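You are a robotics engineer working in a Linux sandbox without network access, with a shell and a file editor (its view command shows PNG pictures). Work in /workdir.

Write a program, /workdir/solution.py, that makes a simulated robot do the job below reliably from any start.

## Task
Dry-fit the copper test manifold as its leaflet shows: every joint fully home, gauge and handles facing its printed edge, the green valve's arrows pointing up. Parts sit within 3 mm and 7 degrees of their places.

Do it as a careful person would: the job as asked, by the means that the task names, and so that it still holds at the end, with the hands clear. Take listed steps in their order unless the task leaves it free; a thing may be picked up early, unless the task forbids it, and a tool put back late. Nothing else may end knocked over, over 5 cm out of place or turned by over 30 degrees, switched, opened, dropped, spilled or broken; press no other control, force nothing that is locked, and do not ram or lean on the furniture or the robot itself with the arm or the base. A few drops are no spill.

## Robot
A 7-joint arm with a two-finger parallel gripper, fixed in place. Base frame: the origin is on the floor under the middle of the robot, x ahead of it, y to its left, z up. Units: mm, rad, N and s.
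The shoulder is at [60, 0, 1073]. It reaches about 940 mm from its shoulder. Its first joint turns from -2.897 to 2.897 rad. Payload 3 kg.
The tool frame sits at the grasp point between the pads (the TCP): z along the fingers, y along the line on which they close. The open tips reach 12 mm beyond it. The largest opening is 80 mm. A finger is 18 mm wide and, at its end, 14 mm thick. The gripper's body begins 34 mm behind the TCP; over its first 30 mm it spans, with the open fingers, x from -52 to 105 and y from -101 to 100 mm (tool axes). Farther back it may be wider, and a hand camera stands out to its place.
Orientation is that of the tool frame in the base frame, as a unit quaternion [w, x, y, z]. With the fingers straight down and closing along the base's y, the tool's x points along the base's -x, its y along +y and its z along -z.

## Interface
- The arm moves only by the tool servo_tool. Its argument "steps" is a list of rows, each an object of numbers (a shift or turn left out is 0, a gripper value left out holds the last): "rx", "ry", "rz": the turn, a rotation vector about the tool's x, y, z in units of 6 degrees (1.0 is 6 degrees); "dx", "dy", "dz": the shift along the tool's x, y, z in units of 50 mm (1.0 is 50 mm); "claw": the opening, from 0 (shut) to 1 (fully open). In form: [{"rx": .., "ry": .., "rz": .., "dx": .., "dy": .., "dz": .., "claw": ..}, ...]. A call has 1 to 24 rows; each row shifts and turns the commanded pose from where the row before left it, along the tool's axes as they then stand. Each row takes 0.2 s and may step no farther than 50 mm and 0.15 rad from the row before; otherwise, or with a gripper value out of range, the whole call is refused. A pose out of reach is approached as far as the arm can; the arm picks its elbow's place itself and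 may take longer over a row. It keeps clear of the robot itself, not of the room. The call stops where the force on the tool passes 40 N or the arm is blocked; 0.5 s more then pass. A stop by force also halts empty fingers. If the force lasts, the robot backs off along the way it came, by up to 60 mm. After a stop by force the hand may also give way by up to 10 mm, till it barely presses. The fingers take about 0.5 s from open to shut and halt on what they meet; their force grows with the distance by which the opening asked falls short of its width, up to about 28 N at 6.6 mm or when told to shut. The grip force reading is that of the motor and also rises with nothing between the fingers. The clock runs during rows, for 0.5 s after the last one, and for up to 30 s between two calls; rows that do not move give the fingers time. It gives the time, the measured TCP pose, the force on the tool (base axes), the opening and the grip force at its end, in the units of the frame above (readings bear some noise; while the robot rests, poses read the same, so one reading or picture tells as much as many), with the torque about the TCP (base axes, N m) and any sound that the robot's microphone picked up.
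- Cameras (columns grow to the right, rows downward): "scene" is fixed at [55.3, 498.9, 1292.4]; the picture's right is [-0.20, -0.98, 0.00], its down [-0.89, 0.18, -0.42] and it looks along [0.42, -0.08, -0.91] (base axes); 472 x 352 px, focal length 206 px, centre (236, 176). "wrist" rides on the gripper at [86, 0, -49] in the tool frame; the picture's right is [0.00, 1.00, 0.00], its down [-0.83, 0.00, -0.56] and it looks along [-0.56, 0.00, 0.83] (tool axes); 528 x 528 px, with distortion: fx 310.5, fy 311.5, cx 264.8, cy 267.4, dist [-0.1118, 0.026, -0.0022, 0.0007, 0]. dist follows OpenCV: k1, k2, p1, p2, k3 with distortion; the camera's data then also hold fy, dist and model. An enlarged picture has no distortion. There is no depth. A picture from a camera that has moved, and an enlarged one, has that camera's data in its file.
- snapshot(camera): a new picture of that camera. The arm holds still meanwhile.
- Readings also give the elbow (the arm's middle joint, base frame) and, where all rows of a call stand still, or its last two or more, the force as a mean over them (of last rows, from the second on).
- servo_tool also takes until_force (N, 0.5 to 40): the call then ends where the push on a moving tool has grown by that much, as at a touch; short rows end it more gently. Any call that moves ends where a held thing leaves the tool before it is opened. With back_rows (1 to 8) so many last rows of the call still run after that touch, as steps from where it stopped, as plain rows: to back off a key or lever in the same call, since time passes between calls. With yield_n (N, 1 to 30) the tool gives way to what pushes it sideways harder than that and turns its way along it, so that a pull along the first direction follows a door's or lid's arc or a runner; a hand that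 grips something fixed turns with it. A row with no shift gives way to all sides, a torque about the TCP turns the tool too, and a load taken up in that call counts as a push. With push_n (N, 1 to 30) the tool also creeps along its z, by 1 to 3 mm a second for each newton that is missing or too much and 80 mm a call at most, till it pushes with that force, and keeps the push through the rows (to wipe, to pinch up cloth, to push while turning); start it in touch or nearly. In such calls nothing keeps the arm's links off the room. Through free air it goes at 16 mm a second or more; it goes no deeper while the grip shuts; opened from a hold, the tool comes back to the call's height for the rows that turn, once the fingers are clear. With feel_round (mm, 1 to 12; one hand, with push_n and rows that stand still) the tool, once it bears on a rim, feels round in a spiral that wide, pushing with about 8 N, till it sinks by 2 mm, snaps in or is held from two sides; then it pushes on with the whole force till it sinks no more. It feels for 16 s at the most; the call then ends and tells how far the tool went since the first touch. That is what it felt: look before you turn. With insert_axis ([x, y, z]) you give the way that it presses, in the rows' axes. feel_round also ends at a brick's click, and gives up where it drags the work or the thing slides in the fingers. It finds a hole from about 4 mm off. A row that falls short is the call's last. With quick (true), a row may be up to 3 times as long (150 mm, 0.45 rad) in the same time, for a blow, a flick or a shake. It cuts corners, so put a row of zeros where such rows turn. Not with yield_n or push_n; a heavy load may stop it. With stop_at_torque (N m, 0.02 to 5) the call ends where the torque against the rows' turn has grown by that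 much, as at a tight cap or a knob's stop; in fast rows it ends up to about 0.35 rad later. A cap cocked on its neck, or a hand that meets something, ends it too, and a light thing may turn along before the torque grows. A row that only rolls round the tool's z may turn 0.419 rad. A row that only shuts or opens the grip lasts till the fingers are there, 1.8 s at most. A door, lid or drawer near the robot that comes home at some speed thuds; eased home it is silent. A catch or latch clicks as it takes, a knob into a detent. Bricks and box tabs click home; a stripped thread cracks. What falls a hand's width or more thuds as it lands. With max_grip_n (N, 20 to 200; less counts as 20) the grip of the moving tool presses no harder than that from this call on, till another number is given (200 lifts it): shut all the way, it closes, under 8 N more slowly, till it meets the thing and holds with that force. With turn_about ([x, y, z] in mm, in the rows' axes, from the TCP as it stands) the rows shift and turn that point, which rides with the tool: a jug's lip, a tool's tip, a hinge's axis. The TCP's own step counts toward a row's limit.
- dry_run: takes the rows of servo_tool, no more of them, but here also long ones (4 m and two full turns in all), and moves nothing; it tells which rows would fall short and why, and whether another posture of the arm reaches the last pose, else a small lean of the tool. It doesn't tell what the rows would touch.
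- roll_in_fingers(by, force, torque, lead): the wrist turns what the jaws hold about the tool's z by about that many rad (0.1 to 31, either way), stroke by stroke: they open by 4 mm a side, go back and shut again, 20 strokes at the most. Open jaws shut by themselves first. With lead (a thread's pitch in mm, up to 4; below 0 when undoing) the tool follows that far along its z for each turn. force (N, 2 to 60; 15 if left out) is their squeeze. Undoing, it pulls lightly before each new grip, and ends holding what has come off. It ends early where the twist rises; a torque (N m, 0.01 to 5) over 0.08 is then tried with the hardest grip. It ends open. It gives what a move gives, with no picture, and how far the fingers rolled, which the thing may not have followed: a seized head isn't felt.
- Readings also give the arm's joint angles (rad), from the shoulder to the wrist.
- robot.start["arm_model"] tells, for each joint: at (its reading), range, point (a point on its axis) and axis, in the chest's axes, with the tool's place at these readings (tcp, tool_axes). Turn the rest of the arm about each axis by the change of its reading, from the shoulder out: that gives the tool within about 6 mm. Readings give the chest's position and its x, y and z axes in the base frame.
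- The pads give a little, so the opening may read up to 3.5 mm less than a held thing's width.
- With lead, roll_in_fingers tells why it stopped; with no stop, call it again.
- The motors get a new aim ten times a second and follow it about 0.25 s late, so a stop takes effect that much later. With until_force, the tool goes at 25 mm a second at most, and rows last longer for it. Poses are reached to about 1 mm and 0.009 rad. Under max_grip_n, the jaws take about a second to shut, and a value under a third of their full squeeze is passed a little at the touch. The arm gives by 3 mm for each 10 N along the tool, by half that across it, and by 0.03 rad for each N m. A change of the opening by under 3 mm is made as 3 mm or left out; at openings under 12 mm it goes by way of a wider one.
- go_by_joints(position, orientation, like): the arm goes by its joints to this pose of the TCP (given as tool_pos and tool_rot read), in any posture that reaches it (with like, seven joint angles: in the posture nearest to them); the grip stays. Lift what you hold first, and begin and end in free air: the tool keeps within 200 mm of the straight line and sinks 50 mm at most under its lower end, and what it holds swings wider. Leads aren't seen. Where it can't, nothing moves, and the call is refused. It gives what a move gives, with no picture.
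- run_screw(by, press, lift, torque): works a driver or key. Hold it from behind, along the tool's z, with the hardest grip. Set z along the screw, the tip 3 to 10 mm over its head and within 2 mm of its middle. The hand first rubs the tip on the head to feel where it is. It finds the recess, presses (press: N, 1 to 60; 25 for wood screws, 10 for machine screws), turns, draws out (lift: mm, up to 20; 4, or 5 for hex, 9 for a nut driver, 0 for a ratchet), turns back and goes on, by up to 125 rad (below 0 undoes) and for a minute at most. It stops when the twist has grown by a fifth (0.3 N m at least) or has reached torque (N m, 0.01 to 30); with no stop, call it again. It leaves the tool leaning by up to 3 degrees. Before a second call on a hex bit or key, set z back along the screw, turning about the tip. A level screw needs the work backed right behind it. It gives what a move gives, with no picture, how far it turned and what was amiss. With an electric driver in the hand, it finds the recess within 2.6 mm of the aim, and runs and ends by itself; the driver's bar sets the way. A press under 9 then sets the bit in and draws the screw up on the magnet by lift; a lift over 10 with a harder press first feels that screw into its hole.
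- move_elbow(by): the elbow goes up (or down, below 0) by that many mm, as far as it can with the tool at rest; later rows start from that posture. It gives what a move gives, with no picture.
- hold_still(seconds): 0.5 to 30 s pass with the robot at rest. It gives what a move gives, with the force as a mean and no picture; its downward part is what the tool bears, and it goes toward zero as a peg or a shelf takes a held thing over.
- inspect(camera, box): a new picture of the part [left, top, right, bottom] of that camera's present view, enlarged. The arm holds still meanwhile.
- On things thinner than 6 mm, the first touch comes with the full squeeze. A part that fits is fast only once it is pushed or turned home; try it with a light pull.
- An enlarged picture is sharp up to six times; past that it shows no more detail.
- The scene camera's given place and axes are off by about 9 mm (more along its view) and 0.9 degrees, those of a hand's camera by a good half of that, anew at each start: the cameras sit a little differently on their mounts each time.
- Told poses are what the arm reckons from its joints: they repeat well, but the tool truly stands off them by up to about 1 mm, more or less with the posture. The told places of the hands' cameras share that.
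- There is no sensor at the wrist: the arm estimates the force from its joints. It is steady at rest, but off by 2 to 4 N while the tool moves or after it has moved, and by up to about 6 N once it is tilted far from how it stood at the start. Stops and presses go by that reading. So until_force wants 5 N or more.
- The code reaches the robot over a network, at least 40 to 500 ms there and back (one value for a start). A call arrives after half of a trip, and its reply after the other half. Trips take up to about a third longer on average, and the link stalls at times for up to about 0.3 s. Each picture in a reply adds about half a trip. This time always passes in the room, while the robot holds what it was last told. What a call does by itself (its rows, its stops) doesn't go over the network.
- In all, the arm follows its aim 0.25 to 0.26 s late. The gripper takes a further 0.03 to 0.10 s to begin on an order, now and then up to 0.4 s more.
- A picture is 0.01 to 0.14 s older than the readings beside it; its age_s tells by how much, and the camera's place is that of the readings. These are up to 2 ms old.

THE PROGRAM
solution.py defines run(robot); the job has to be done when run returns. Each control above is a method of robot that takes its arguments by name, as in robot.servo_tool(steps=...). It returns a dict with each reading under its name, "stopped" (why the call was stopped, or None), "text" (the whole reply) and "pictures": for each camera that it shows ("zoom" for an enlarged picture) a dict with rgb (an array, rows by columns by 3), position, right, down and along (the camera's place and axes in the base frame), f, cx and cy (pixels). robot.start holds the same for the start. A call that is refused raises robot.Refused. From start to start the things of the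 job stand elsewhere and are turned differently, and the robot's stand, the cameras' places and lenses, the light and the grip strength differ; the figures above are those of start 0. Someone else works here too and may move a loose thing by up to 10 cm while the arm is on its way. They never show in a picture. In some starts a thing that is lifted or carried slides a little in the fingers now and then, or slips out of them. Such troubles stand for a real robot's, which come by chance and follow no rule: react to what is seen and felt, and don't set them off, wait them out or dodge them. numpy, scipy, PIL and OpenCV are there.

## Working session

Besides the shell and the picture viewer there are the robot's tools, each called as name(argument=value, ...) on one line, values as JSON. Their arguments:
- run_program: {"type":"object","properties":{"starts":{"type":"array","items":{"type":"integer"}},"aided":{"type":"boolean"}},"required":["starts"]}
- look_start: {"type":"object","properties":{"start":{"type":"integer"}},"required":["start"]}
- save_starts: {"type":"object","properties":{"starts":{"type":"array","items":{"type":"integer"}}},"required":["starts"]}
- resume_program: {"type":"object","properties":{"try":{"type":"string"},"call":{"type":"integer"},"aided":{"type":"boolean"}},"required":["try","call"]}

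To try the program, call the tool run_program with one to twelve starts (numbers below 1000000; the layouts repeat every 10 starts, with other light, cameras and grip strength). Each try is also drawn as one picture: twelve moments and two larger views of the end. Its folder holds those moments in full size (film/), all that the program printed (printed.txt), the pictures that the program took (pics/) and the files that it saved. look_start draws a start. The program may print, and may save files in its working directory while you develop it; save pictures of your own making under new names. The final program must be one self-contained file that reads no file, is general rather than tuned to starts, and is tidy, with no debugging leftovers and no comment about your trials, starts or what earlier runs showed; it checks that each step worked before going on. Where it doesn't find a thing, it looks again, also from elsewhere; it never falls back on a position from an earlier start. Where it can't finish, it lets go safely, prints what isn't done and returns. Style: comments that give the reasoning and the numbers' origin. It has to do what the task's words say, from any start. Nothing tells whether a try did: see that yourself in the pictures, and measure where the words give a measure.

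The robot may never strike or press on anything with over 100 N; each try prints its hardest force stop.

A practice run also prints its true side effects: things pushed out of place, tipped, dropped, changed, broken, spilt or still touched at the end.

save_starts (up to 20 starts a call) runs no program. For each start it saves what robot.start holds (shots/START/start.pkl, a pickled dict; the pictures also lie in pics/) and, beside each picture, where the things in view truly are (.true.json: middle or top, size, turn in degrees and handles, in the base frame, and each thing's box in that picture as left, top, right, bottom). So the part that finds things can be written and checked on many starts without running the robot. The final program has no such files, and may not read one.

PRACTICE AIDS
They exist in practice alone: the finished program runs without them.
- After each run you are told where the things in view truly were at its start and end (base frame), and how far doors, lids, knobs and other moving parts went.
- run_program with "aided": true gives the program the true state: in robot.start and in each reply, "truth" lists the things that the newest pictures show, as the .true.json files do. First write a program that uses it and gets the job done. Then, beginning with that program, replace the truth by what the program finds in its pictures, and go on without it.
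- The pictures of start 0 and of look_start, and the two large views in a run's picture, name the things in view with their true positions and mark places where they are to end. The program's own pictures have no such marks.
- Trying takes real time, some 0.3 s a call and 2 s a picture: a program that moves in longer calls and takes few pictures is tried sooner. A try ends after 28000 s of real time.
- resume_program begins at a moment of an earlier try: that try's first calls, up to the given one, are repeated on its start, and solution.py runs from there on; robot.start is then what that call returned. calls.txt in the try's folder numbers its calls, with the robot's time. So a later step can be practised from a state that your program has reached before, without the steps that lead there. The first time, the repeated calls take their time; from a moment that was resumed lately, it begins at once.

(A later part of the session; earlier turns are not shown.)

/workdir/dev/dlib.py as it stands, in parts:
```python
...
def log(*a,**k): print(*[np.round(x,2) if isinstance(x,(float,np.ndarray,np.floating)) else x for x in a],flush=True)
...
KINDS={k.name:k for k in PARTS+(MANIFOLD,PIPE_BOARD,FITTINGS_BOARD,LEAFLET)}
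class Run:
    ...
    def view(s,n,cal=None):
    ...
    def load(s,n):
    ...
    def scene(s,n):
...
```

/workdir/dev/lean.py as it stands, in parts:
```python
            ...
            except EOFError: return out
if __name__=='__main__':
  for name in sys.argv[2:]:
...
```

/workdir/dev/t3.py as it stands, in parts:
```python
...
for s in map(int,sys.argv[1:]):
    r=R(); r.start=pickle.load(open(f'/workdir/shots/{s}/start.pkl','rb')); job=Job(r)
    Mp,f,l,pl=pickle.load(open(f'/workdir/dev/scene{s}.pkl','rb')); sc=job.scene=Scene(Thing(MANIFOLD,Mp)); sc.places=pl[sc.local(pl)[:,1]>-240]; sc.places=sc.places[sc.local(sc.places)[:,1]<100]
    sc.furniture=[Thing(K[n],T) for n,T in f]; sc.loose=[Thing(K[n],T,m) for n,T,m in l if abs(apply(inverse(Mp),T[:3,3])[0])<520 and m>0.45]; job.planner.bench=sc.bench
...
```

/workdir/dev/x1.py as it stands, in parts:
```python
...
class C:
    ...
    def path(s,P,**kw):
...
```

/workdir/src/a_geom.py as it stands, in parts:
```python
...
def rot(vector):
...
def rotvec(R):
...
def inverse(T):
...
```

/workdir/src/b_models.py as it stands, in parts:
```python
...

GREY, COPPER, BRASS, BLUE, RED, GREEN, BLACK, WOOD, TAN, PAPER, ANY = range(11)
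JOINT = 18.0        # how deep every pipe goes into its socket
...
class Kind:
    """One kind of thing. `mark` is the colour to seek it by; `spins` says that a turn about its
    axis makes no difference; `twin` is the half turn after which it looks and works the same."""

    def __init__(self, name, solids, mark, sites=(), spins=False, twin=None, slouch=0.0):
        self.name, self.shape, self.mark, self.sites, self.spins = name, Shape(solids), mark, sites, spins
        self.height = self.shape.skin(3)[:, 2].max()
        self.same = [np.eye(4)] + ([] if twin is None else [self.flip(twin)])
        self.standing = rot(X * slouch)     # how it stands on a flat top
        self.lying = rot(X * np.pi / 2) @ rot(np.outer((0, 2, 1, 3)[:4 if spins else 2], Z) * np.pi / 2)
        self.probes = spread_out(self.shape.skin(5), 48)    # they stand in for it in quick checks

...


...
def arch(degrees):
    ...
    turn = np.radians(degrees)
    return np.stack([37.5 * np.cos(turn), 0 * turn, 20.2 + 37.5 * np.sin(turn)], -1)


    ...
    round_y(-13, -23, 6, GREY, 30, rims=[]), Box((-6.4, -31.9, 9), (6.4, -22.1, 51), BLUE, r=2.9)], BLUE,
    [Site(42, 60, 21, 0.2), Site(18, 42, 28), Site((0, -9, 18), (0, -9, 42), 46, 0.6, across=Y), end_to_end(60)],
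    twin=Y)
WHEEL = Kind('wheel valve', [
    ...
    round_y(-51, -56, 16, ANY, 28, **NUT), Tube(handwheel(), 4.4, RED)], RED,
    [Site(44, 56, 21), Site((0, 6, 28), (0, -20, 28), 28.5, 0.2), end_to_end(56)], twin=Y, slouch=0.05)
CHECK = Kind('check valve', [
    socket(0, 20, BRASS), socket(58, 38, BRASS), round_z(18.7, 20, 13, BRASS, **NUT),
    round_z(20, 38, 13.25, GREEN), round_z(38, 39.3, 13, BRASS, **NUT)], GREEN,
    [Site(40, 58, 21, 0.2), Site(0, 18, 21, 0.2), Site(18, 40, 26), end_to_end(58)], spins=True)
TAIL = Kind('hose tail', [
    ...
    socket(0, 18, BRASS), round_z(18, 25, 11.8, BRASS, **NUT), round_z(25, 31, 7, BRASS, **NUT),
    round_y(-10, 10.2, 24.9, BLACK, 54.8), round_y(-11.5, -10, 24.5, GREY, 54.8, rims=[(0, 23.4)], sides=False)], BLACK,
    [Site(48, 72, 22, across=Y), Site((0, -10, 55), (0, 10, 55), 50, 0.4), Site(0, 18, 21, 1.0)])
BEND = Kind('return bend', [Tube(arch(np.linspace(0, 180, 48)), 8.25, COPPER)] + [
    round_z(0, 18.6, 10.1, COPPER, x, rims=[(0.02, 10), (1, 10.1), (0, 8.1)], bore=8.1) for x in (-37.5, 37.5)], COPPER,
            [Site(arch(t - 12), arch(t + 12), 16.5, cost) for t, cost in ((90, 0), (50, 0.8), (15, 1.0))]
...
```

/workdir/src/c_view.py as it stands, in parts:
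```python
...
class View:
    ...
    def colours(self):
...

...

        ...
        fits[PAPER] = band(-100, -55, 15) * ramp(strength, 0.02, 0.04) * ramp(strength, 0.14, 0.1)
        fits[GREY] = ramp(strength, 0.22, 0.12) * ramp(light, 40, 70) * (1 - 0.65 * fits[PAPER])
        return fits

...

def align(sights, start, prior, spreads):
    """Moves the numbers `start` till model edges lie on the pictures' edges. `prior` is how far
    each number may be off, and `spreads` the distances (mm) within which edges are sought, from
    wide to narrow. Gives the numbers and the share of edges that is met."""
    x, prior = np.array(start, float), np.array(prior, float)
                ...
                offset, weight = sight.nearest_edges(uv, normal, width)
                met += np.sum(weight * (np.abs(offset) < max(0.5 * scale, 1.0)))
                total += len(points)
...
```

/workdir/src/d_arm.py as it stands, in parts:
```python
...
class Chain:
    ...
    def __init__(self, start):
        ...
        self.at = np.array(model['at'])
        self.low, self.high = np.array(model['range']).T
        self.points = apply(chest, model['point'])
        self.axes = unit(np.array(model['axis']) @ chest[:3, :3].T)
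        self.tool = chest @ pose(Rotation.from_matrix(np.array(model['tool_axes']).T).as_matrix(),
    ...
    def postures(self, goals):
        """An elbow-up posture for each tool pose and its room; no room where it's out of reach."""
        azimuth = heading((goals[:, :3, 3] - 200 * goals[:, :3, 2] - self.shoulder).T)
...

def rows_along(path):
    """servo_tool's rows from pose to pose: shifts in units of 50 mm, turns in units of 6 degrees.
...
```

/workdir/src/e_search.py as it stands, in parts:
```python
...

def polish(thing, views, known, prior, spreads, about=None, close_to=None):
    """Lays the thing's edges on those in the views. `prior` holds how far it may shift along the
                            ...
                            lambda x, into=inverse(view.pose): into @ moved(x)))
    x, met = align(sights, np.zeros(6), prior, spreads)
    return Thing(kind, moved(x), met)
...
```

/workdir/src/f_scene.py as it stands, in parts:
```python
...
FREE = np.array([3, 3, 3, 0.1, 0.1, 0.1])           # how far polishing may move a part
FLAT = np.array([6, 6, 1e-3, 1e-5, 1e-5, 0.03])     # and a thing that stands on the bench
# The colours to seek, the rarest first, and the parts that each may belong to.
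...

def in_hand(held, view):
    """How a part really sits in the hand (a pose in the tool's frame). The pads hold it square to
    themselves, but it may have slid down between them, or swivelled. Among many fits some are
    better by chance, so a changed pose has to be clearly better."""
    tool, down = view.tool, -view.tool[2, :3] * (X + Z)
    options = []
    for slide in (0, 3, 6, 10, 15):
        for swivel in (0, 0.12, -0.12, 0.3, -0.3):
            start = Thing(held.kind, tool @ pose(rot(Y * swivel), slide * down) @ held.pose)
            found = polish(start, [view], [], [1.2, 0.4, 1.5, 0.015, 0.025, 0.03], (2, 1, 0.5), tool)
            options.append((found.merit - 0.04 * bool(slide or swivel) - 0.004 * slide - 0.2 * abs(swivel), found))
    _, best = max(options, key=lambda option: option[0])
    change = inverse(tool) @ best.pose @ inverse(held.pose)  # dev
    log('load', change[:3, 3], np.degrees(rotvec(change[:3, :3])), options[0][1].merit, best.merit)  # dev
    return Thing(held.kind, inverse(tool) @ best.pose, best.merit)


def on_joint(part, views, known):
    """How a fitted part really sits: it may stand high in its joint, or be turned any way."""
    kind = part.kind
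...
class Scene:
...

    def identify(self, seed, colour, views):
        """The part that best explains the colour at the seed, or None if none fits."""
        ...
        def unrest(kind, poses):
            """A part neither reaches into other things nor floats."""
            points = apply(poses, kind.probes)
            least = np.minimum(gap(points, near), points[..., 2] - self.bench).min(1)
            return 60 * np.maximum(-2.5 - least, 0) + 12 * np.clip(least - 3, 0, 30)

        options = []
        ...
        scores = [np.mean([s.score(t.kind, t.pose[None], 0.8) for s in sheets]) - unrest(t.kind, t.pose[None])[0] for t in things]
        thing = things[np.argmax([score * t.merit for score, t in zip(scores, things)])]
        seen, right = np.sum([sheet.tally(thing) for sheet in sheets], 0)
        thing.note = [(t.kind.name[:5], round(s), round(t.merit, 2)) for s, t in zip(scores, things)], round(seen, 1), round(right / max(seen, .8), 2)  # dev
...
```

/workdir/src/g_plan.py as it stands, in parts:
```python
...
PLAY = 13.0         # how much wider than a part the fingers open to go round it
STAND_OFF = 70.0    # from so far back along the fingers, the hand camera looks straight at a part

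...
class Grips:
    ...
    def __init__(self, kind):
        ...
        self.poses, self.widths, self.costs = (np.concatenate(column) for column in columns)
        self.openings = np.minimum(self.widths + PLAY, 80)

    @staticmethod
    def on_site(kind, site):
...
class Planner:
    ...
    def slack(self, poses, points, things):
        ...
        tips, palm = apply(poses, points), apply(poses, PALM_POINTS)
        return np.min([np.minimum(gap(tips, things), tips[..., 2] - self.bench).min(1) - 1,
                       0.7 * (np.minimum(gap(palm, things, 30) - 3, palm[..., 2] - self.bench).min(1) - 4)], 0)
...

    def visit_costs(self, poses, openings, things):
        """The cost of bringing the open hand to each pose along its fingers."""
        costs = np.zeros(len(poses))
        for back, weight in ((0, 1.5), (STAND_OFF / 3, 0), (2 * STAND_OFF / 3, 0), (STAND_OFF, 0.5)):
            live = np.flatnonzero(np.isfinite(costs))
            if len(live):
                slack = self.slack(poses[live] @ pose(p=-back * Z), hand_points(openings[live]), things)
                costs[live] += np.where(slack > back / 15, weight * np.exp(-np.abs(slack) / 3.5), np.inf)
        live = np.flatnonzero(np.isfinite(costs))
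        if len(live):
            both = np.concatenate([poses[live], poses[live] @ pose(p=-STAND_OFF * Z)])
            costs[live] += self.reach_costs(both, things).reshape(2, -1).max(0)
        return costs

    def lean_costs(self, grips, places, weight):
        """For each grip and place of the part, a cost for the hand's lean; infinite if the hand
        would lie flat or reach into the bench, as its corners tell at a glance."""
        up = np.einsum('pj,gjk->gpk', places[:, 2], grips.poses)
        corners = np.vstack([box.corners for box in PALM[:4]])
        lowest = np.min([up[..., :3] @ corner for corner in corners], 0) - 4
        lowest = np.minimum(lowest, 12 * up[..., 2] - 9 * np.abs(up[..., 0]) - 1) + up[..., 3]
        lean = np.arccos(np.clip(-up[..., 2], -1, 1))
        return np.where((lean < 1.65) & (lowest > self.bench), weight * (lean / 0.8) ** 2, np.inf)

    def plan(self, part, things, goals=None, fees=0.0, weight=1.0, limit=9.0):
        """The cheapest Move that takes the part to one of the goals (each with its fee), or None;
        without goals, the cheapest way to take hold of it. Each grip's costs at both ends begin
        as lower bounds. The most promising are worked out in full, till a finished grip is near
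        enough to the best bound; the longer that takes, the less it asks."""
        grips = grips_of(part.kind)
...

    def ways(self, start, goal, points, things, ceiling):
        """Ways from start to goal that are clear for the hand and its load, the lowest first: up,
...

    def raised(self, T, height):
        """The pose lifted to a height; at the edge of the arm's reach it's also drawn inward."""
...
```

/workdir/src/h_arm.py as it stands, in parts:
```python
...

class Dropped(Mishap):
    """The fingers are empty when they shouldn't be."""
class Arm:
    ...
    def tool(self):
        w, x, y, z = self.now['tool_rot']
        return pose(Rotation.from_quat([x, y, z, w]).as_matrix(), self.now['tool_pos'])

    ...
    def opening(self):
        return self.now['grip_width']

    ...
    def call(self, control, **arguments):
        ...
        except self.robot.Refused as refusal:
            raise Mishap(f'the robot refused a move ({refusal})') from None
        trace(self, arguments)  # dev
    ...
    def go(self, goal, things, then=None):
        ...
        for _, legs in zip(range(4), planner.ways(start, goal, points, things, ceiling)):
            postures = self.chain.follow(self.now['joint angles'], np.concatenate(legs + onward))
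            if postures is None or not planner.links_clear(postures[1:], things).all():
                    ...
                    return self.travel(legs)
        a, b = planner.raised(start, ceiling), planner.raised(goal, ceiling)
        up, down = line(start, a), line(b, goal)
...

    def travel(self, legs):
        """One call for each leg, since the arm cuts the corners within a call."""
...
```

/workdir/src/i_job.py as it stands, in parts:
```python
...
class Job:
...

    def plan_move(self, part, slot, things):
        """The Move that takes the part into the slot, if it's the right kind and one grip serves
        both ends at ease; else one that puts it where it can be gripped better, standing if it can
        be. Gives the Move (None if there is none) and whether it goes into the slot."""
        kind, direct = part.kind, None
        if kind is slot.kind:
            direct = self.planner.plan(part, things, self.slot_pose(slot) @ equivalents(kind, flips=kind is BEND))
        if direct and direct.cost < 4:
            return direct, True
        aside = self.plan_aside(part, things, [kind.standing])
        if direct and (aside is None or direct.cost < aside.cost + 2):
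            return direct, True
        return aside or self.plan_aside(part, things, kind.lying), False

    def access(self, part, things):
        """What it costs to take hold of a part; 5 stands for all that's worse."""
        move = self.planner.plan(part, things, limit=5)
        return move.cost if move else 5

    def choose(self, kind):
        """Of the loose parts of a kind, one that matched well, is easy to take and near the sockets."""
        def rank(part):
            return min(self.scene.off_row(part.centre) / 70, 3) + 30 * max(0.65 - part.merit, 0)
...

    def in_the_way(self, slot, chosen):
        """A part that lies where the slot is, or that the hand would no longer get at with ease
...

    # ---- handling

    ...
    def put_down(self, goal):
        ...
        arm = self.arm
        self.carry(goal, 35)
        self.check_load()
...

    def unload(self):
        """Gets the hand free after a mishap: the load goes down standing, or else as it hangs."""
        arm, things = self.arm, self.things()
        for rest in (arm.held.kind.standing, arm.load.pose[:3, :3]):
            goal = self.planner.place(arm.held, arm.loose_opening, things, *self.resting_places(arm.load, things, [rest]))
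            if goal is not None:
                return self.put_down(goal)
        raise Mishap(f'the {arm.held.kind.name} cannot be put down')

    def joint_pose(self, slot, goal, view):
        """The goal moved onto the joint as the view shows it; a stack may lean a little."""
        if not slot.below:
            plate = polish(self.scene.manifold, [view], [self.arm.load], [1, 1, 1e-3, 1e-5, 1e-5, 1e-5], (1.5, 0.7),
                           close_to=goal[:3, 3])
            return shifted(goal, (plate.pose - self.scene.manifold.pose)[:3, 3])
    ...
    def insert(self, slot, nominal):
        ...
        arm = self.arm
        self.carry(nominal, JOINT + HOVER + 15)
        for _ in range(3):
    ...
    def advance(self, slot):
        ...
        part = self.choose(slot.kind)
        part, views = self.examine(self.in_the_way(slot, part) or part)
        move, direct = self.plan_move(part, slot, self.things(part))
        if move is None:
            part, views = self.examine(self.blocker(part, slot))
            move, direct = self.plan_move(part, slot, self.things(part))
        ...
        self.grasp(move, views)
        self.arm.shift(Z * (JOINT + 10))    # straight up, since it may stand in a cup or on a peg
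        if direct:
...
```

View /workdir/view/a.png

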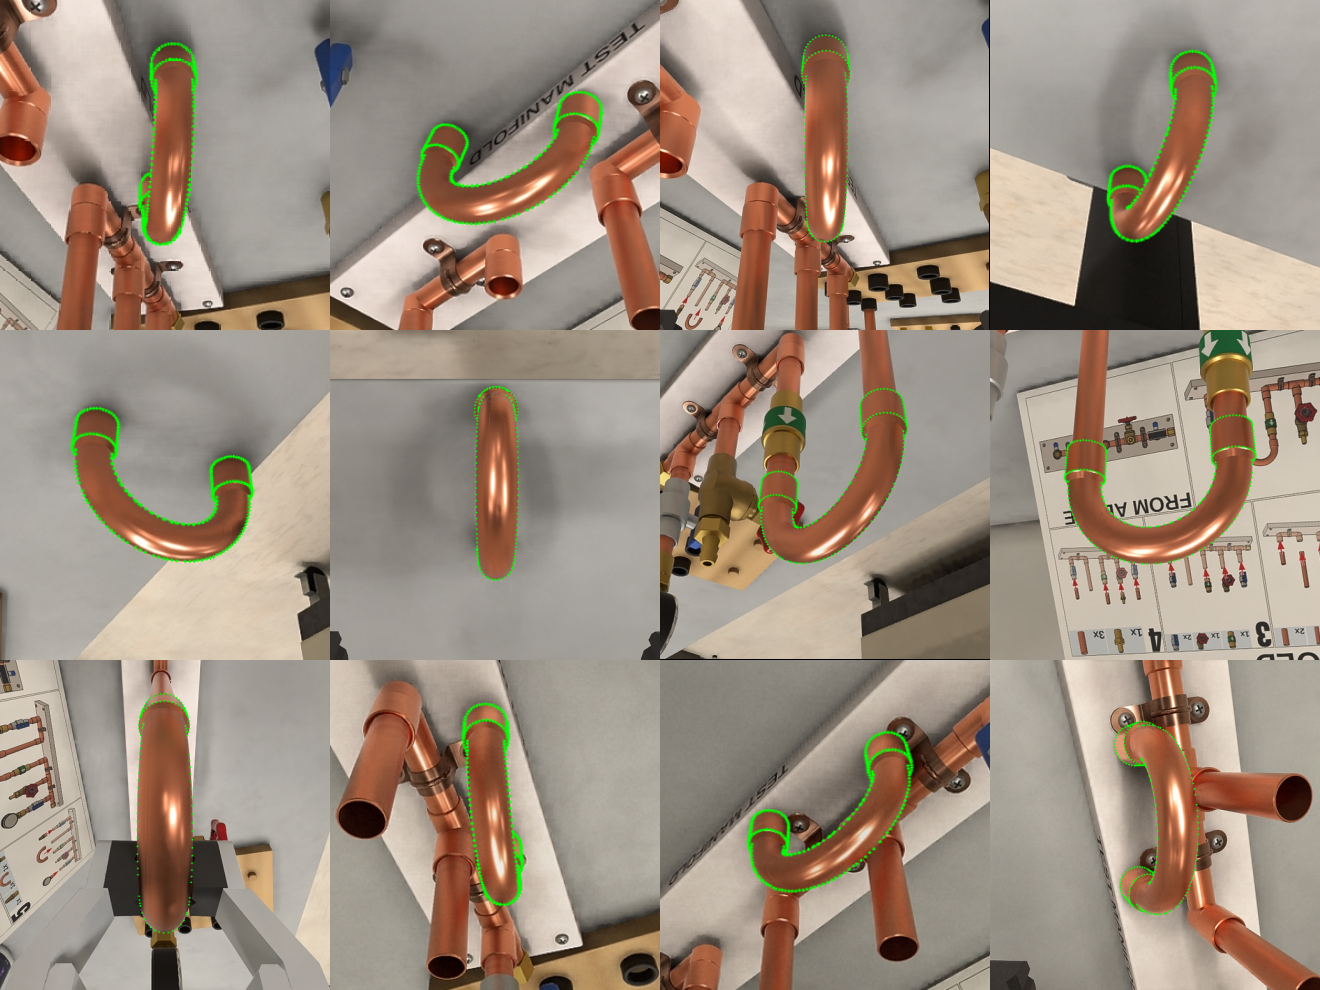

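```bash
cd /workdir; cat > dev/ed.py <<'E'
def sub(f,*pairs):
    f='/workdir/src/'+f; s=open(f).read()
    for a,b in zip(pairs[::2],pairs[1::2]):
        assert s.count(a)==1,(s.count(a),a)
        s=s.replace(a,b)
    open(f,'w').write(s)
def between(f,a,b,new):
    f='/workdir/src/'+f; s=open(f).read(); assert s.count(a)==1,(s.count(a),a); i=s.index(a); j=s.index(b,i+1) if b else len(s)
    open(f,'w').write(s[:i]+new+s[j:])
E
python - <<'E'
import sys; sys.path.insert(0,'dev')
from ed import *
sub('b_models.py',
"WOOD, TAN, PAPER, ANY = range(11)","WOOD, TAN, PAPER, LIGHT, DARK, ANY = range(13)",
"20.2 + 37.5 * np.sin(turn)","18.9 + 37.5 * np.sin(turn)",
"round_z(0, 18.6, 10.1, COPPER, x, rims=[(0.02, 10), (1, 10.1), (0, 8.1)], bore=8.1)","round_z(0, 17.3, 10.1, COPPER, x, rims=[(0.02, 10.1), (1, 10.1), (0, 8.1)], bore=8.1)",
"""    round_y(-10, 10.2, 24.9, BLACK, 54.8), round_y(-11.5, -10, 24.5, GREY, 54.8, rims=[(0, 23.4)], sides=False)], BLACK,
    [Site(48, 72, 22, across=Y), Site((0, -10, 55), (0, 10, 55), 50, 0.4), Site(0, 18, 21, 1.0)])""",
"""    round_y(-10, 10.2, 24.9, BLACK, 54.8), round_y(10, 10.3, 24.5, DARK, 54.8, **NUT),
    round_y(-11.5, -10, 24.5, LIGHT, 54.8, rims=[(0, 23.4)], sides=False)], BLACK,
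    [Site(48, 72, 22, across=Y), Site((0, -10, 55), (0, 10, 55), 50, 0.4), Site(0, 18, 21, 1.0)], heft=0.5, back=Y)""",
"""Site((0, -9, 18), (0, -9, 42), 46, 0.6, across=Y), end_to_end(60)],
    twin=Y)""","""Site((0, -9, 18), (0, -9, 42), 46, 0.6, across=Y), end_to_end(60)],
    twin=Y, heft=0.5)""",
"""    [Site(44, 56, 21), Site((0, 6, 28), (0, -20, 28), 28.5, 0.2), end_to_end(56)], twin=Y, slouch=0.05)""",
"""    [Site(44, 56, 21), Site((0, 6, 28), (0, -20, 28), 28.5, 0.2), end_to_end(56)]
    + [Site(*handwheel()[[i - 5, i + 5]], 9, 1.2, across=Y) for i in range(0, 84, 7)], twin=Y, heft=1.0, slouch=0.05)""",
"Site(18, 40, 26), end_to_end(58)], spins=True)","Site(18, 40, 26), end_to_end(58)], spins=True, heft=0.4)",
"""    axis makes no difference; `twin` is the half turn after which it looks and works the same.\"\"\"

    def __init__(self, name, solids, mark, sites=(), spins=False, twin=None, slouch=0.0):
        self.name, self.shape, self.mark, self.sites, self.spins = name, Shape(solids), mark, sites, spins
""","""    axis makes no difference; `twin` is the half turn after which it looks and works the same.
    `heft` is its weight against the wheel valve's, and `back` the side to lay it on.\"\"\"

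    def __init__(self, name, solids, mark, sites=(), spins=False, twin=None, heft=0.15, back=-Y, slouch=0.0):
        self.name, self.shape, self.mark, self.sites, self.spins = name, Shape(solids), mark, sites, spins
        # Its weight acts about where the metal is; plastic handles count for little.
        metal = [s.surface(3) for s in solids if s.colour not in (RED, BLUE, ANY)]
        self.heft, self.balance = heft, np.vstack(metal).mean(0)
""",
"""        self.lying = rot(X * np.pi / 2) @ rot(np.outer((0, 2, 1, 3)[:4 if spins else 2], Z) * np.pi / 2)""",
"""        self.lying = rot(np.cross(Z, back) * np.pi / 2) @ rot(np.outer(range(4 if spins else 1), Z) * np.pi / 2)""")
sub('c_view.py',
"""        fits[GREY] = ramp""","""        fits[LIGHT] = ramp(light, 90, 120) * ramp(strength, 0.3, 0.2)
        fits[DARK] = ramp(light, 120, 90) * ramp(strength, 0.45, 0.3)
        fits[GREY] = ramp""",
"def align(sights, start, prior, spreads):","def align(sights, start, prior, spreads, within=0.5):",
"""Gives the numbers and the share of edges that is met.""","""Gives the numbers and the share of edges that is met within so many mm.""",
"max(0.5 * scale, 1.0)","max(within * scale, 1.0)")
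sub('d_arm.py',
"""        self.low, self.high = np.array(model['range']).T
""","""        self.low, self.high = np.array(model['range']).T
        self.low[3] = max(self.low[3], 0.5)     # the controller never straightens the elbow further
""")
sub('e_search.py',
"about=None, close_to=None):","about=None, close_to=None, within=0.5):",
"align(sights, np.zeros(6), prior, spreads)","align(sights, np.zeros(6), prior, spreads, within)")
between('f_scene.py',"def in_hand","def on_joint",'''def in_hand(held, view):
    """How a part really sits in the hand (a pose in the tool's frame). The pads hold it square to
    themselves, but it may have slid down between them, or swivelled. One picture tells little
    of depth, and a false swivel can make up for small errors of the model; so a changed pose
    has to be clearly better, by edges that were a whole millimetre off."""
    tool, down = view.tool, -view.tool[2, :3] * (X + Z)
    options = []
    for slide in (0, 3, 6, 10, 15):
        for swivel in (0, 0.12, -0.12, 0.3, -0.3):
            start = Thing(held.kind, tool @ pose(rot(Y * swivel), slide * down) @ held.pose)
            found = polish(start, [view], [], [1.2, 0.6, 1.5, 0.015, 0.025, 0.03], (2, 1, 0.5), tool, within=1)
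            options.append((found.merit - 0.03 * bool(slide or swivel) - 0.004 * slide - 0.2 * abs(swivel), found))
    _, best = max(options, key=lambda option: option[0])
    change = inverse(tool) @ best.pose @ inverse(held.pose)  # dev
    log('load', change[:3, 3], np.degrees(rotvec(change[:3, :3])), options[0][1].merit, best.merit)  # dev
    return Thing(held.kind, inverse(tool) @ best.pose, best.merit)


''')
sub('f_scene.py',
'''            """A part neither reaches into other things nor floats."""
            points = apply(poses, kind.probes)
            least = np.minimum(gap(points, near), points[..., 2] - self.bench).min(1)
            return 60 * np.maximum(-2.5 - least, 0) + 12 * np.clip(least - 3, 0, 30)
''','''            """A part doesn't reach into other things, nor float, nor is it a second skin of one."""
            points = apply(poses, kind.probes)
            gaps = gap(points, near)
            least = np.minimum(gaps, points[..., 2] - self.bench).min(1)
            return (60 * np.maximum(-2.5 - least, 0) + 12 * np.clip(least - 3, 0, 30)
                    + 900 * ramp((gaps < 1).mean(1), 0.55, 0.8))
''',
"""        thing = things[np.argmax([score * t.merit for score, t in zip(scores, things)])]
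""","""        thing = self.rested(things[np.argmax([score * t.merit for score, t in zip(scores, things)])], views, known)
""",
"""    def identify(self""",'''    def rested(self, part, views, known):
        """A part that is seen about on the bench is really on it; that fixes its distance better
        than two views do."""
        clearance = part.skin(3)[:, 2].min() - self.bench
        if abs(clearance) > 4:
            return part
        return polish(Thing(part.kind, shifted(part.pose, -Z * clearance)), views, known, RESTING, (2, 1))

    def identify(self''',
"""FLAT = np""","""RESTING = np.array([2, 2, 0.1, 0.02, 0.02, 0.05])   # one whose height is known
FLAT = np""")

sub('g_plan.py',
"""STAND_OFF = 70.0 ""","""LIFT = 46.0         # a part goes straight up and down by so much, out of a cup or onto a joint
STAND_OFF = 70.0 """,
"""        return np.min([np.minimum(gap(tips, things), tips[..., 2] - self.bench).min(1) - 1,""",
"""        return np.min([np.minimum(gap(tips, things) - 1, tips[..., 2] - self.bench).min(1),""")
between('g_plan.py',"    def visit_costs","    def plan(self",'''    def visit_costs(self, poses, openings, things):
        """The cost of bringing the open hand to each pose along its fingers, if it can also rise
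        from there with a load and back out."""
        costs = np.zeros(len(poses))
        for back, up, weight in ((0, 0, 1.5), (1, 0, 0.5), (0, 1, 0), (1 / 3, 0, 0), (2 / 3, 0, 0), (0, 0.5, 0), (1, 1, 0)):
            live = np.flatnonzero(np.isfinite(costs))
            if len(live):
                moved = shifted(poses[live] @ pose(p=-back * STAND_OFF * Z), up * LIFT * Z)
                slack = self.slack(moved, hand_points(openings[live]), things)
                costs[live] += np.where(slack > 4.5 * back + up, weight * np.exp(-np.abs(slack) / 3.5), np.inf)
        live = np.flatnonzero(np.isfinite(costs))
        if len(live):
            both = np.concatenate([poses[live], poses[live] @ pose(p=-STAND_OFF * Z)])
            costs[live] += self.reach_costs(both, things).reshape(2, -1).max(0)
        return costs

    def lean_costs(self, grips, places, weight):
        """For each grip and place of the part, a cost for the hand's lean, and for the lever by
        which the part's weight swivels it between the pads (the wheel valve creeps at 15 mm).
        It's infinite if the hand would lie flat or reach into the bench, as its corners tell."""
        up = np.einsum('pj,gjk->gpk', places[:, 2], grips.poses)
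        corners = np.vstack([box.corners for box in PALM[:4]])
        lowest = np.min([up[..., :3] @ corner for corner in corners], 0) - 4
        lowest = np.minimum(lowest, 12 * up[..., 2] - 9 * np.abs(up[..., 0])) + up[..., 3]
        lean = np.arccos(np.clip(-up[..., 2], -1, 1))
        moment = np.einsum('gpk,gk->gp', up[..., :3], grips.levers)
        return np.where((lean < 1.65) & (lowest > self.bench), weight * ((lean / 0.8) ** 2 + (moment / 14) ** 2), np.inf)

''')
sub('g_plan.py',
"""        self.openings = np.minimum(self.widths + PLAY, 80)
""","""        self.openings = np.minimum(self.widths + PLAY, 80)
        self.levers = kind.heft * np.cross(apply(inverse(self.poses), kind.balance[None])[:, 0], Y)
""")
between('g_plan.py',"    def ways(self","    def raised",'''    def climb(self, T, height, points, things):
        """Clear legs from a pose up to a height, or None. A hand that leans in under something
        has to back out first."""
        need, back = min(self.slack(T[None], points, things)[0] - 2, 0), -STAND_OFF * T[:3, 2]
        for way in (0 * back, back, back * (X + Y), 2 * back):
            legs = [line(T, shifted(T, way)), line(shifted(T, way), self.raised(shifted(T, way), height))]
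            if all(self.slack(leg, points, things).min() > need for leg in legs):
                return legs

    def ways(self, start, goal, points, things, ceiling):
        """Ways from start to goal that are clear for the hand and its load, the lowest first: up,
        across and down, each leg as a list of poses."""
        ends = self.slack(np.array([start, goal]), points, things)
        direct = self.chain.arc(start, goal)
        if self.slack(direct, points, things).min() > (12 if len(direct) > 3 else min(ends.min() - 1, 12)):
            yield [direct]
        low = max(start[2, 3], goal[2, 3])
        for height in np.arange(low, max(ceiling, low + 1), 22):
            up, down = (self.climb(T, height, points, things) for T in (start, goal))
            if up and down:
                across = self.chain.arc(up[-1][-1], down[-1][-1])
                if self.slack(across, points, things).min() > 12:
                    yield up + [across] + backward(down)

''')
sub('d_arm.py',"def rows_along(path):",'''def backward(legs):
    return [leg[::-1] for leg in legs[::-1]]


def rows_along(path):''')
between('h_arm.py',"        a, b = planner.raised(start, ceiling)","    def travel",'''        up, down = (planner.climb(T, ceiling, points, things) for T in (start, goal))
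        if up and down and self.swing_over(up, backward(down), onward):
            return
        if cramped:
            return self.travel(cramped[0])
        planner.refused.append(goal if then is None else then)
        raise Mishap('no clear way was found for the hand')

    def swing_over(self, up, down, onward):
        """Goes up, over by the joints, and down; False if the arm can't."""
        top = down[0][0]
        like, room = self.chain.postures(top[None])
        if room[0] < 0.03 or self.chain.follow(like[0], np.concatenate(down + onward)) is None:
            return False
        self.travel(up)
        x, y, z, w = Rotation.from_matrix(top[:3, :3]).as_quat().tolist()
        try:
            self.call(self.robot.go_by_joints, position=top[:3, 3].tolist(), orientation=[w, x, y, z], like=like[0].tolist())
        except Refusal:
            self.planner.refused.append((down + onward)[-1][-1])
            raise
        self.travel(down)
        return True

''')
sub('h_arm.py',"class Dropped(Mishap):",'''class Refusal(Mishap):
    """The robot refused a call, and nothing moved."""


class Dropped(Mishap):''',"raise Mishap(f'the robot refused","raise Refusal(f'the robot refused")

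between('i_job.py',"    def plan_move(","    def access(",'''    def plan_move(self, part, slot, things):
        """The Move that takes the part into the slot, if it's the right kind and one grip serves
        both ends at ease; else one that puts it where it can be gripped better, standing if it can
        be. Gives the Move (None if there is none) and whether it goes into the slot."""
        kind, options = part.kind, [(np.inf, None, False)]

        def least():
            return min(options, key=lambda option: option[0])

        if kind is slot.kind:
            if move := self.planner.plan(part, things, self.slot_pose(slot) @ equivalents(kind, flips=kind is BEND)):
                options.append((move.cost, move, True))
        # Putting a part down and taking it again counts as 2.
        if least()[0] > 4 and (move := self.plan_aside(part, things, [kind.standing])):
            options.append((move.cost + 2, move, False))
        for rests in ([part.pose[:3, :3]], kind.lying):
            if least()[0] > 5.5 and (move := self.plan_aside(part, things, rests)):
                after = self.plan_aside(Thing(kind, move.goal), things, [kind.standing])
                options.append((move.cost + 3 + (after.cost if after else 9 + RANDOM.random()), move, False))
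        return least()[1:]

''')
between('i_job.py',"    def in_the_way(","    # ---- handling",'''    def in_the_way(self, chosen):
        """A part that lies where a slot is, or that the hand would no longer get at with ease once
        the slots before its own are filled."""
        empty = [slot for slot in SLOTS if slot not in self.scene.fitted]
        for part in self.scene.loose:
            own = max((i for i, slot in enumerate(empty) if slot.kind is part.kind), default=len(empty))
            ghosts = [Thing(slot.kind, self.slot_pose(slot)) for slot in empty[:own]]
            away = gap(part.skin(6), ghosts, 120).min()
            if part is chosen or part.merit < SURE or away > 120:
                continue
            later = self.access(part, self.things(part, chosen) + ghosts)
            if away < 4 or (later > 1.8 and later > self.access(part, self.things(part)) + 1):
                return part

    def blocker(self, part):
        """The loose part that keeps the hand from this one."""
        near = sorted((t for t in self.scene.loose if t is not part and t.merit > SURE and t.distance(part.centre) < 130),
                      key=lambda t: t.distance(part.centre))
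        free = [t for t in near[:4] if self.planner.plan(t, self.things(t))]
        if not free or not self.planner.plan(part, self.things(part, *near)):
            raise Mishap(f'the hand cannot get at the {part.kind.name}')
        return next((t for t in free if self.planner.plan(part, self.things(part, t))), free[0])

''')
sub('i_job.py',"self.in_the_way(slot, part)","self.in_the_way(part)","self.blocker(part, slot)","self.blocker(part)",
"self.arm.shift(Z * (JOINT + 10))    # straight up, since it may stand in a cup or on a peg","self.arm.shift(Z * LIFT)",
"self.carry(nominal, JOINT + HOVER + 15)","self.carry(nominal, LIFT)",
"self.carry(goal, 35)","self.carry(goal, LIFT)")
between('i_job.py',"    def unload(","    def joint_pose",'''    def unload(self):
        """Gets the hand free after a mishap: the load goes down standing, or as it hangs, or else
        with the fingers straight down, where it may tip over as they open."""
        arm, things = self.arm, self.things()
        for rest in (arm.held.kind.standing, arm.load.pose[:3, :3], downward(0) @ arm.held.pose[:3, :3]):
            goals, fees = self.resting_places(arm.load, things, [rest])
            # The fingertips may reach a little lower than the part does.
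            goals, fees = np.concatenate([goals, shifted(goals, 5 * Z)]), np.concatenate([fees, fees + 5])
            goal = self.planner.place(arm.held, arm.loose_opening, things, goals, fees)
            if goal is not None:
                return self.put_down(goal)
        raise Lost(f'the {arm.held.kind.name} cannot be put down')

''')
E
cat > dev/th.py <<'E'
# in-hand fits on recorded pictures
import sys; sys.path.insert(0,'/workdir/dev')
import dlib
from dlib import *
cv2.setNumThreads(1)
L=[]; dlib.log=lambda *a: L.append(a)
for nm in sys.argv[1:]:
    r=Run(nm)
    for k in sorted(r.states):
        st=r.states[k]
        if r.calls[k][0]=='inspect' and st['held']:
            in_hand(Thing(KINDS[st['held'][0]],st['held'][1]),r.view(k)); _,d,a,m0,m=L[-1]
            if np.abs(d).max()>1.2 or np.abs(a).max()>1.5 or m<0.8 or m!=m0: print(nm,k,st['held'][0],d,a,round(m0,2),round(m,2))
E
export OMP_NUM_THREADS=1 OPENBLAS_NUM_THREADS=1; (python dev/th.py 010_start13 010_start14 011_start12 > /tmp/o1 2>&1 & python dev/th.py 011_start13 011_start15 011_start14 >/tmp/o2 2>&1; wait); cat /tmp/o1 /tmp/o2; python -c "
import sys; sys.path.insert(0,'dev')
from dlib import *
for k in PARTS: print(k.name,k.balance,k.lying[0]@Y)"
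```

```text
010_start13 124 medium riser [-0.26 -0.15  4.1 ] [ 0.23 -0.28  0.01] 0.84 0.98
010_start13 126 medium riser [ 0.56 -0.03  5.54] [-0.08 -3.09  0.  ] 0.92 0.98
010_start13 133 medium riser [ 0.06 -0.02  1.61] [-0.22  1.75  0.13] 0.95 0.95
010_start13 135 medium riser [ 1.19 -0.09  5.69] [ 0.04 -3.11  0.05] 0.93 0.98
010_start13 142 medium riser [ 0.97 -0.16 -0.09] [-0.06  3.08  0.23] 0.94 0.94
010_start13 151 medium riser [ 1.02 -0.12 -0.05] [ 0.21  2.9  -0.05] 0.97 0.97
010_start13 153 medium riser [ 1.33 -0.3   3.  ] [ 0.15 -2.31  0.15] 0.89 0.96
010_start13 258 long riser [-1.13 -0.32  1.66] [-0.    0.48  0.03] 0.98 0.98
010_start13 260 long riser [-0.72 -0.48  1.26] [0.06 0.24 0.09] 0.98 0.98
010_start13 291 ball cock [-0.56 -0.18  0.31] [0.51 1.81 1.82] 0.85 0.85
010_start13 298 ball cock [-0.44  0.08  0.34] [0.31 1.73 2.58] 0.87 0.87
010_start13 305 ball cock [-0.46 -0.15  0.11] [0.43 1.75 1.89] 0.86 0.86
010_start13 312 ball cock [-0.32 -0.14  0.13] [0.39 1.64 2.01] 0.87 0.87
010_start14 180 long riser [-1.32 -0.25  1.46] [ 0.18 -0.02  0.01] 0.98 0.98
010_start14 223 ball cock [-0.34 -0.12 -1.17] [ 0.18 -0.27  0.15] 0.58 0.58
010_start14 225 ball cock [ 0.44 -0.41  0.38] [ 0.46 -0.53  0.44] 0.68 0.68
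010_start14 253 ball cock [ 0.74  0.02 -1.6 ] [-0.12  0.75  1.23] 0.83 0.83
010_start14 282 wheel valve [-3.65  0.17  0.17] [ 1.3  14.77 -0.5 ] 0.68 0.92
010_start14 313 wheel valve [-1.27 -0.12 -0.07] [-0.01 -2.   -0.18] 0.86 0.86
010_start14 315 wheel valve [-1.71 -0.12  0.6 ] [-0.03 -1.06  0.26] 0.83 0.83
010_start14 345 check valve [-0.25 -0.58 -1.3 ] [0.62 2.28 0.46] 0.99 0.99
010_start14 490 silencer [-1.25 -0.26  1.87] [ 0.24 -0.11  0.41] 0.9 0.94
011_start12 185 long riser [-1.24 -0.17  1.11] [ 0.29  0.7  -0.01] 0.98 0.98
011_start13 229 long riser [-1.33 -0.49  0.78] [-0.02  0.34  0.  ] 0.98 0.98
011_start13 545 gauge [-2.18 -0.04  0.41] [ 0.11  1.93 -0.34] 0.82 0.82
011_start13 547 gauge [-0.41  0.06  0.15] [ 0.1   0.34 -0.22] 0.79 0.79
011_start13 573 return bend [ 0.12 -0.14 -1.28] [-0.37 -0.1  -0.31] 0.98 0.98
011_start13 575 return bend [ 0.18 -0.08 -1.27] [-0.01  0.14  0.13] 0.96 0.96
011_start15 91 silencer [ 0.81 -0.11 -0.31] [-0.04  0.88  0.04] 0.73 0.73
011_start15 166 medium riser [-1.35  0.17  0.27] [ 0.04  0.88 -0.11] 0.99 0.99
011_start15 225 ball cock [-0.12  0.06 -0.1 ] [ 0.05 -0.58 -0.  ] 0.79 0.79
011_start15 227 ball cock [ 0.19  0.03 -0.11] [ 0.04 -0.16  0.  ] 0.77 0.77
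011_start15 253 ball cock [ 0.4   0.19 -0.  ] [0.27 0.07 0.46] 0.72 0.72
011_start15 255 ball cock [ 0.1   0.07 -0.04] [ 0.08 -0.08  0.14] 0.75 0.75
011_start15 282 return bend [ 0.29  0.6  -1.54] [ 0.47  1.21 -2.41] 0.95 0.95
011_start15 304 wheel valve [-0.01 -0.07  0.48] [-0.    2.72 -0.29] 0.9 0.9
011_start15 542 gauge [-0.08 -0.35 -1.31] [-0.08 -0.05 -0.38] 0.95 0.95
011_start15 569 return bend [-0.34 -0.08 -1.58] [ 0.12  0.58 -0.04] 0.95 0.95
011_start15 571 return bend [-0.12 -0.02 -1.37] [0.06 0.48 0.08] 0.95 0.95
011_start14 163 medium riser [-1.31 -0.24  0.24] [ 0.03  0.76 -0.01] 0.98 0.98
011_start14 193 long riser [-1.26 -0.01  0.29] [0.09 0.1  0.  ] 0.97 0.97
011_start14 304 return bend [-0.25  0.09 -2.41] [-0.32  0.54 -0.05] 0.94 0.94
011_start14 330 return bend [-0.42 -0.03 -1.87] [ 0.5  -0.17 -0.34] 0.96 0.96
011_start14 357 return bend [-0.25 -0.18 -2.11] [-0.52  0.06  0.1 ] 0.95 0.95
011_start14 447 return bend [ 0.01  0.03 -1.55] [ 0.23  0.   -0.09] 0.96 0.96
011_start14 475 return bend [-0.1  -0.07 -1.79] [-0.12 -0.16  0.08] 0.95 0.95
011_start14 503 return bend [-0.44  0.08 -1.69] [-0.4   0.11  0.16] 0.95 0.95
011_start14 531 return bend [-0.36  0.31 -1.93] [-0.42 -0.07  0.1 ] 0.95 0.95
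011_start14 559 return bend [-0.19 -0.04 -1.74] [-0.38 -0.02 -0.  ] 0.95 0.95
011_start14 586 return bend [-0.09  0.12 -2.24] [-1.01 -0.18  0.39] 0.95 0.95
011_start14 631 wheel valve [0.05 0.02 0.79] [  0.18 -10.85   0.45] 0.62 0.9
011_start14 633 wheel valve [ 0.15 -0.01  0.4 ] [ 0.06 -4.46  0.33] 0.87 0.92
011_start14 871 return bend [-0.28  0.36 -1.8 ] [-0.57  0.48  0.18] 0.95 0.95
011_start14 873 return bend [-0.08  0.06 -1.36] [-0.09  0.52 -0.23] 0.96 0.96
short riser [-0.  0. 25.] [0. 0. 1.]
medium riser [-0.   0.  37.5] [0. 0. 1.]
long riser [-0.   0.  73.5] [0. 0. 1.]
ball cock [-0.   -1.52 30.  ] [0. 0. 1.]
wheel valve [  0.   -10.54  28.  ] [0. 0. 1.]
check valve [-0.  0. 29.] [0. 0. 1.]
hose tail [-0.   -0.   23.78] [0. 0. 1.]
silencer [-0.    0.   22.65] [0. 0. 1.]
gauge [ 0.   -0.09 46.97] [ 0.  0. -1.]
return bend [-0.   -0.   31.34] [0. 0. 1.]
```

```bash
cd /workdir; python - <<'E'
import sys; sys.path.insert(0,'dev')
from ed import *
sub('b_models.py',"""        # Its weight acts about where the metal is; plastic handles count for little.
        metal = [s.surface(3) for s in solids if s.colour not in (RED, BLUE, ANY)]
        self.heft, self.balance = heft, np.vstack(metal).mean(0)
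""","""        self.heft, self.balance = heft, np.vstack([s.surface(3) for s in solids]).mean(0)
""")
E
cat > dev/cover.py <<'E'
# kinematic mock: random placements of one part, with the assembly built up to its slot
import sys; sys.path.insert(0,'/workdir/dev')
import dlib
from dlib import *
from scipy.spatial import ConvexHull
cv2.setNumThreads(1)
dlib.log=lambda *a:None; dlib.trace=lambda *a:None
class Mock:
    class Refused(Exception): pass
    def __init__(s,start): s.start=start; s.ch=Chain(start); s.q=np.array(start['joint angles']); s.T=s.ch.forward(s.q[None])[0][0]; s.w=80.; s.width=0; s.n=0
    def reply(s,text=''):
        x,y,z,w=Rotation.from_matrix(s.T[:3,:3]).as_quat(); s.n+=1
        return {'tool_pos':s.T[:3,3].copy(),'tool_rot':[w,x,y,z],'grip_width':s.w,'joint angles':s.q,'stopped':None,'text':text,'force':[0,0,0],'t':0}
    def servo_tool(s,steps,**k):
        for r in steps:
            if 'claw' in r: s.w=max(r['claw']*80,s.width)
            T=s.T@pose(rot(np.radians(6)*np.array([r.get(a,0) for a in('rx','ry','rz')])),50*np.array([r.get(a,0) for a in('dx','dy','dz')]))
            q=s.ch.follow(s.q,[T,T])
            if q is None: return s.reply('out of reach')
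            s.q,s.T=q[-1],T
        return s.reply()
    def go_by_joints(s,position,orientation,like):
        w,x,y,z=orientation; s.T=pose(Rotation.from_quat([x,y,z,w]).as_matrix(),position); s.q=np.array(like); return s.reply()
def rests(kind):
    P=kind.shape.skin(3); h=ConvexHull(P); out=[]
    for eq,sx in zip(h.equations,h.simplices):
        n=eq[:3]; d=-(eq[3]+n@kind.balance); foot=kind.balance+d*n
        F=P[P@n+eq[3]>-0.4]
        R=frame_along(-n).T; Q=(F-foot)@R.T
        try: ok=(ConvexHull(Q[:,:2]).equations[:,2]<-0.3).all()
        except Exception: ok=False
        if ok and not any(angle_between(n,m)<0.2 for m,_ in out): out.append((n,R))
    return [R for _,R in out]
def rest_for(kind,mode,rng):
    if mode=='stand': return kind.standing
    if mode=='upside': return rot(X*np.pi)
    if kind is WHEEL: return [rot(X*0.17)@rot(Y*np.pi/2),rot(X*np.pi/2)][int(rng.random()<0.2)]
    if kind is COCK: return [rot(X*-0.25)@rot(Y*np.pi/2),rot(X*np.pi/2)][int(rng.random()<0.2)]
    if kind is GAUGE: return rot(X*np.pi/2*rng.choice([-1,1]))
    if kind is TAIL: return rot(X*np.radians(84))
    if kind is SILENCER: return rot(X*np.radians(99))
    return rot(X*np.pi/2)
def trial(seed,kind,mode):
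    rng=np.random.default_rng(seed); s=10+seed%10
    rb=Mock(pickle.load(open(f'/workdir/shots/{s}/start.pkl','rb'))); job=Job(rb); arm=job.arm
    Mp,f,l,pl=pickle.load(open(f'/workdir/dev/scene{s}.pkl','rb')); sc=job.scene=Scene(Thing(MANIFOLD,Mp)); sc.places=pl[(sc.local(pl)[:,1]>-240)&(sc.local(pl)[:,1]<100)&(sc.local(pl)[:,0]<420)]
    sc.furniture=[Thing(KINDS[n],T) for n,T in f]; job.planner.bench=sc.bench; arm.ceiling=sc.bench+340
    slots=[x for x in SLOTS if x.kind is kind]; slot=slots[rng.integers(len(slots))]
    R=rot(Z*rng.uniform(-np.pi,np.pi))@rest_for(kind,mode,rng)
    while True:
        p=apply(Mp,(rng.uniform(-470,460),rng.uniform(-245,130),0)); T=pose(R,p-R@kind.shape.centre)
        T[2,3]+=sc.bench-apply(T,kind.shape.skin(3))[:,2].min(); part=Thing(kind,T)
        if gap(part.skin(3),sc.things()).min()>1.5: break
    sc.loose=[part]; arm.now=rb.reply(); arm.shift(Z*60); story=[sc.local(part.centre).round()[:2].astype(int).tolist()]
    for x in SLOTS[:SLOTS.index(slot)]:
        if len(sc.fitted)==0 and job.in_the_way(None) is part: story.append('early'); break
        sc.fitted[x]=Thing(x.kind,Mp@x.pose)
    fails=0
    for k in range(7):
        try:
            if arm.held:
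                job.put_down=lambda goal:(job.carry(goal,LIFT),arm.settle(goal@inverse(arm.held.pose)),sc.loose.append(arm.load),setattr(rb,'width',0),job.withdraw()); job.unload()
            part=sc.loose[0]
            job.arm.picture=lambda *a:None
            job.tour(part.centre,2,(240,320),(38,52,70),70,part)
            early='early' in story[-1:] 
            mv,d=job.plan_move(part,SLOTS[0] if early and kind is not SHORT else slot,job.things(part))
            if mv is None: story.append('NONE'); fails+=1; 
            if mv is None and fails>1: return False,story
            if mv is None: continue
            story.append(('F' if d else 'a')+f'{mv.cost:.1f}/{mv.width:.0f}/'+'-'.join(str(round(np.degrees(angle_between((T @ mv.grip)[:3, 2], -Z)))) for T in (mv.source, mv.goal)))
            goal=mv.source@mv.grip; arm.go(goal@pose(p=-STAND_OFF*Z),job.things(),then=goal); arm.open(mv.opening); arm.settle(goal); rb.width=mv.width; arm.shut(); sc.forget(part); arm.held=Thing(kind,inverse(mv.grip))
            arm.shift(Z*LIFT); job.carry(mv.goal,LIFT); arm.settle(mv.goal@mv.grip); rb.width=0
            if d: sc.fitted[slot]=arm.load; job.withdraw(); job.stand_clear(); return True,story
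            sc.loose.append(arm.load); job.withdraw()
            if early: sc.fitted={x:Thing(x.kind,Mp@x.pose) for x in SLOTS[:SLOTS.index(slot)]}
        except (Mishap,Lost) as e:
            story.append('!'+str(e)[:22])
            if slot in sc.fitted: return True,story
    return False,story
if __name__=='__main__':
    n0,n1=map(int,sys.argv[1:3])
    for spec in sys.argv[3:]:
        name,mode=spec.split(':'); kind=[k for k in PARTS if name in k.name][0]; t=time.time(); ok=0; moves=0
        for seed in range(n0,n1):
            good,story=trial(seed,kind,mode); ok+=good; m=sum(isinstance(x,str) and x[0] in 'Fa' for x in story); moves+=m
            if not good or m>2 or any(isinstance(x,str) and x[0] in '!N' for x in story): print('  ',seed,good,*story,flush=True)
        print(spec,ok,'of',n1-n0,'moves',moves,round(time.time()-t),'s',flush=True)
E
export OMP_NUM_THREADS=1 OPENBLAS_NUM_THREADS=1; (timeout 560 python dev/cover.py 0 20 wheel:lie short:lie cock:lie > /tmp/o1 2>&1 & timeout 560 python dev/cover.py 0 20 tail:lie check:lie silencer:lie gauge:lie bend:lie >/tmp/o2 2>&1; wait); cat /tmp/o1 /tmp/o2
```

```text
   13 True [-398, 110] a5.8/56/24-24 a4.1/21/15-79 F0.7/21/3-0
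wheel:lie 20 of 20 moves 28 51 s
   1 False [-336, 111] NONE NONE
   6 True [-127, -105] F3.8/16/45-45 !no clear way was found F4.0/16/45-45 !no clear way was found F4.0/16/45-45
   9 True [196, 98] early F4.3/16/23-68 !no clear way was found F4.2/16/11-79
   11 True [89, -234] F3.5/16/45-45 !the arm fell short of 
short:lie 19 of 20 moves 24 65 s
   2 True [152, -86] a3.7/60/19-19 F5.9/46/18-79 !no clear way was found F6.1/21/14-79
   9 True [384, -235] a4.5/21/14-79 !no clear way was found a3.7/60/14-14 F6.5/21/14-79
   18 False [-393, 119] NONE NONE
cock:lie 19 of 20 moves 31 82 s
   1 False [-444, 38] NONE NONE
   2 False [208, -175] a3.1/16/6-0 F4.9/11/22-68 !no clear way was found a1.5/22/11-11 F4.9/11/23-68 !no clear way was found a1.5/22/11-11 a1.5/22/11-11 a1.5/22/11-11
   3 True [71, -210] F3.1/22/39-45 !no clear way was found F3.0/22/39-45
   4 False [36, 93] NONE NONE
   12 True [-256, 6] a4.7/50/6-6 F4.1/11/16-68 !no clear way was found F5.5/11/31-56 !no clear way was found F5.9/11/22-68
   14 False [-411, -2] NONE NONE
   17 False [-128, -164] a1.0/22/6-0 a1.0/22/0-0 a1.0/22/0-0 a1.0/22/0-0 a1.0/22/0-0 a1.0/22/0-0 a1.0/22/0-0
tail:lie 15 of 20 moves 38 181 s
   0 True [-219, -230] F4.0/26/45-45 !no clear way was found
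   1 False [-444, 38] NONE NONE
   3 True [71, -210] F4.4/21/45-45 !no clear way was found F0.3/21/0-0
   4 False [36, 93] NONE NONE
   8 True [448, -125] F3.8/26/45-45 !no clear way was found
   9 False [384, -235] a1.4/26/11-11 a1.2/26/11-11 a1.2/26/11-11 a1.2/26/11-11 a1.2/26/11-11 a1.2/26/11-11 a1.2/26/11-11
   10 True [420, 64] a2.6/21/0-0 F4.1/26/45-45 !no clear way was found
   11 False [-443, -190] a0.5/26/0-0 a0.5/26/0-0 a0.5/26/0-0 a0.5/26/0-0 a0.5/26/0-0 a0.6/26/0-0 a0.5/26/0-0
   12 True [-256, 6] a3.6/58/0-0 F4.2/21/45-45 !no clear way was found F0.3/21/0-0
   13 True [-227, -216] a0.5/26/0-0 F4.4/21/45-45 !no clear way was found !no clear way was found F0.3/21/0-0
   14 False [2, -159] a0.7/26/0-0 a0.6/26/0-0 a0.6/26/0-0 a0.6/26/0-0 a0.6/26/0-0 a0.6/26/0-0 a0.6/26/0-0
   15 True [-428, -31] a0.5/26/0-0 a2.6/21/22-68 F0.3/21/0-0
   16 False [-69, -210] a2.8/21/22-68 !the arm fell short of  !the arm fell short of  !the arm fell short of  !the arm fell short of  !the arm fell short of  !the arm fell short of  !the arm fell short of 
   17 True [-128, -164] a0.6/26/0-0 a0.5/26/0-0 a0.6/26/0-0 F5.1/21/34-56 !no clear way was found F4.6/21/45-45 !no clear way was found !no clear way was found F0.3/21/0-0
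```

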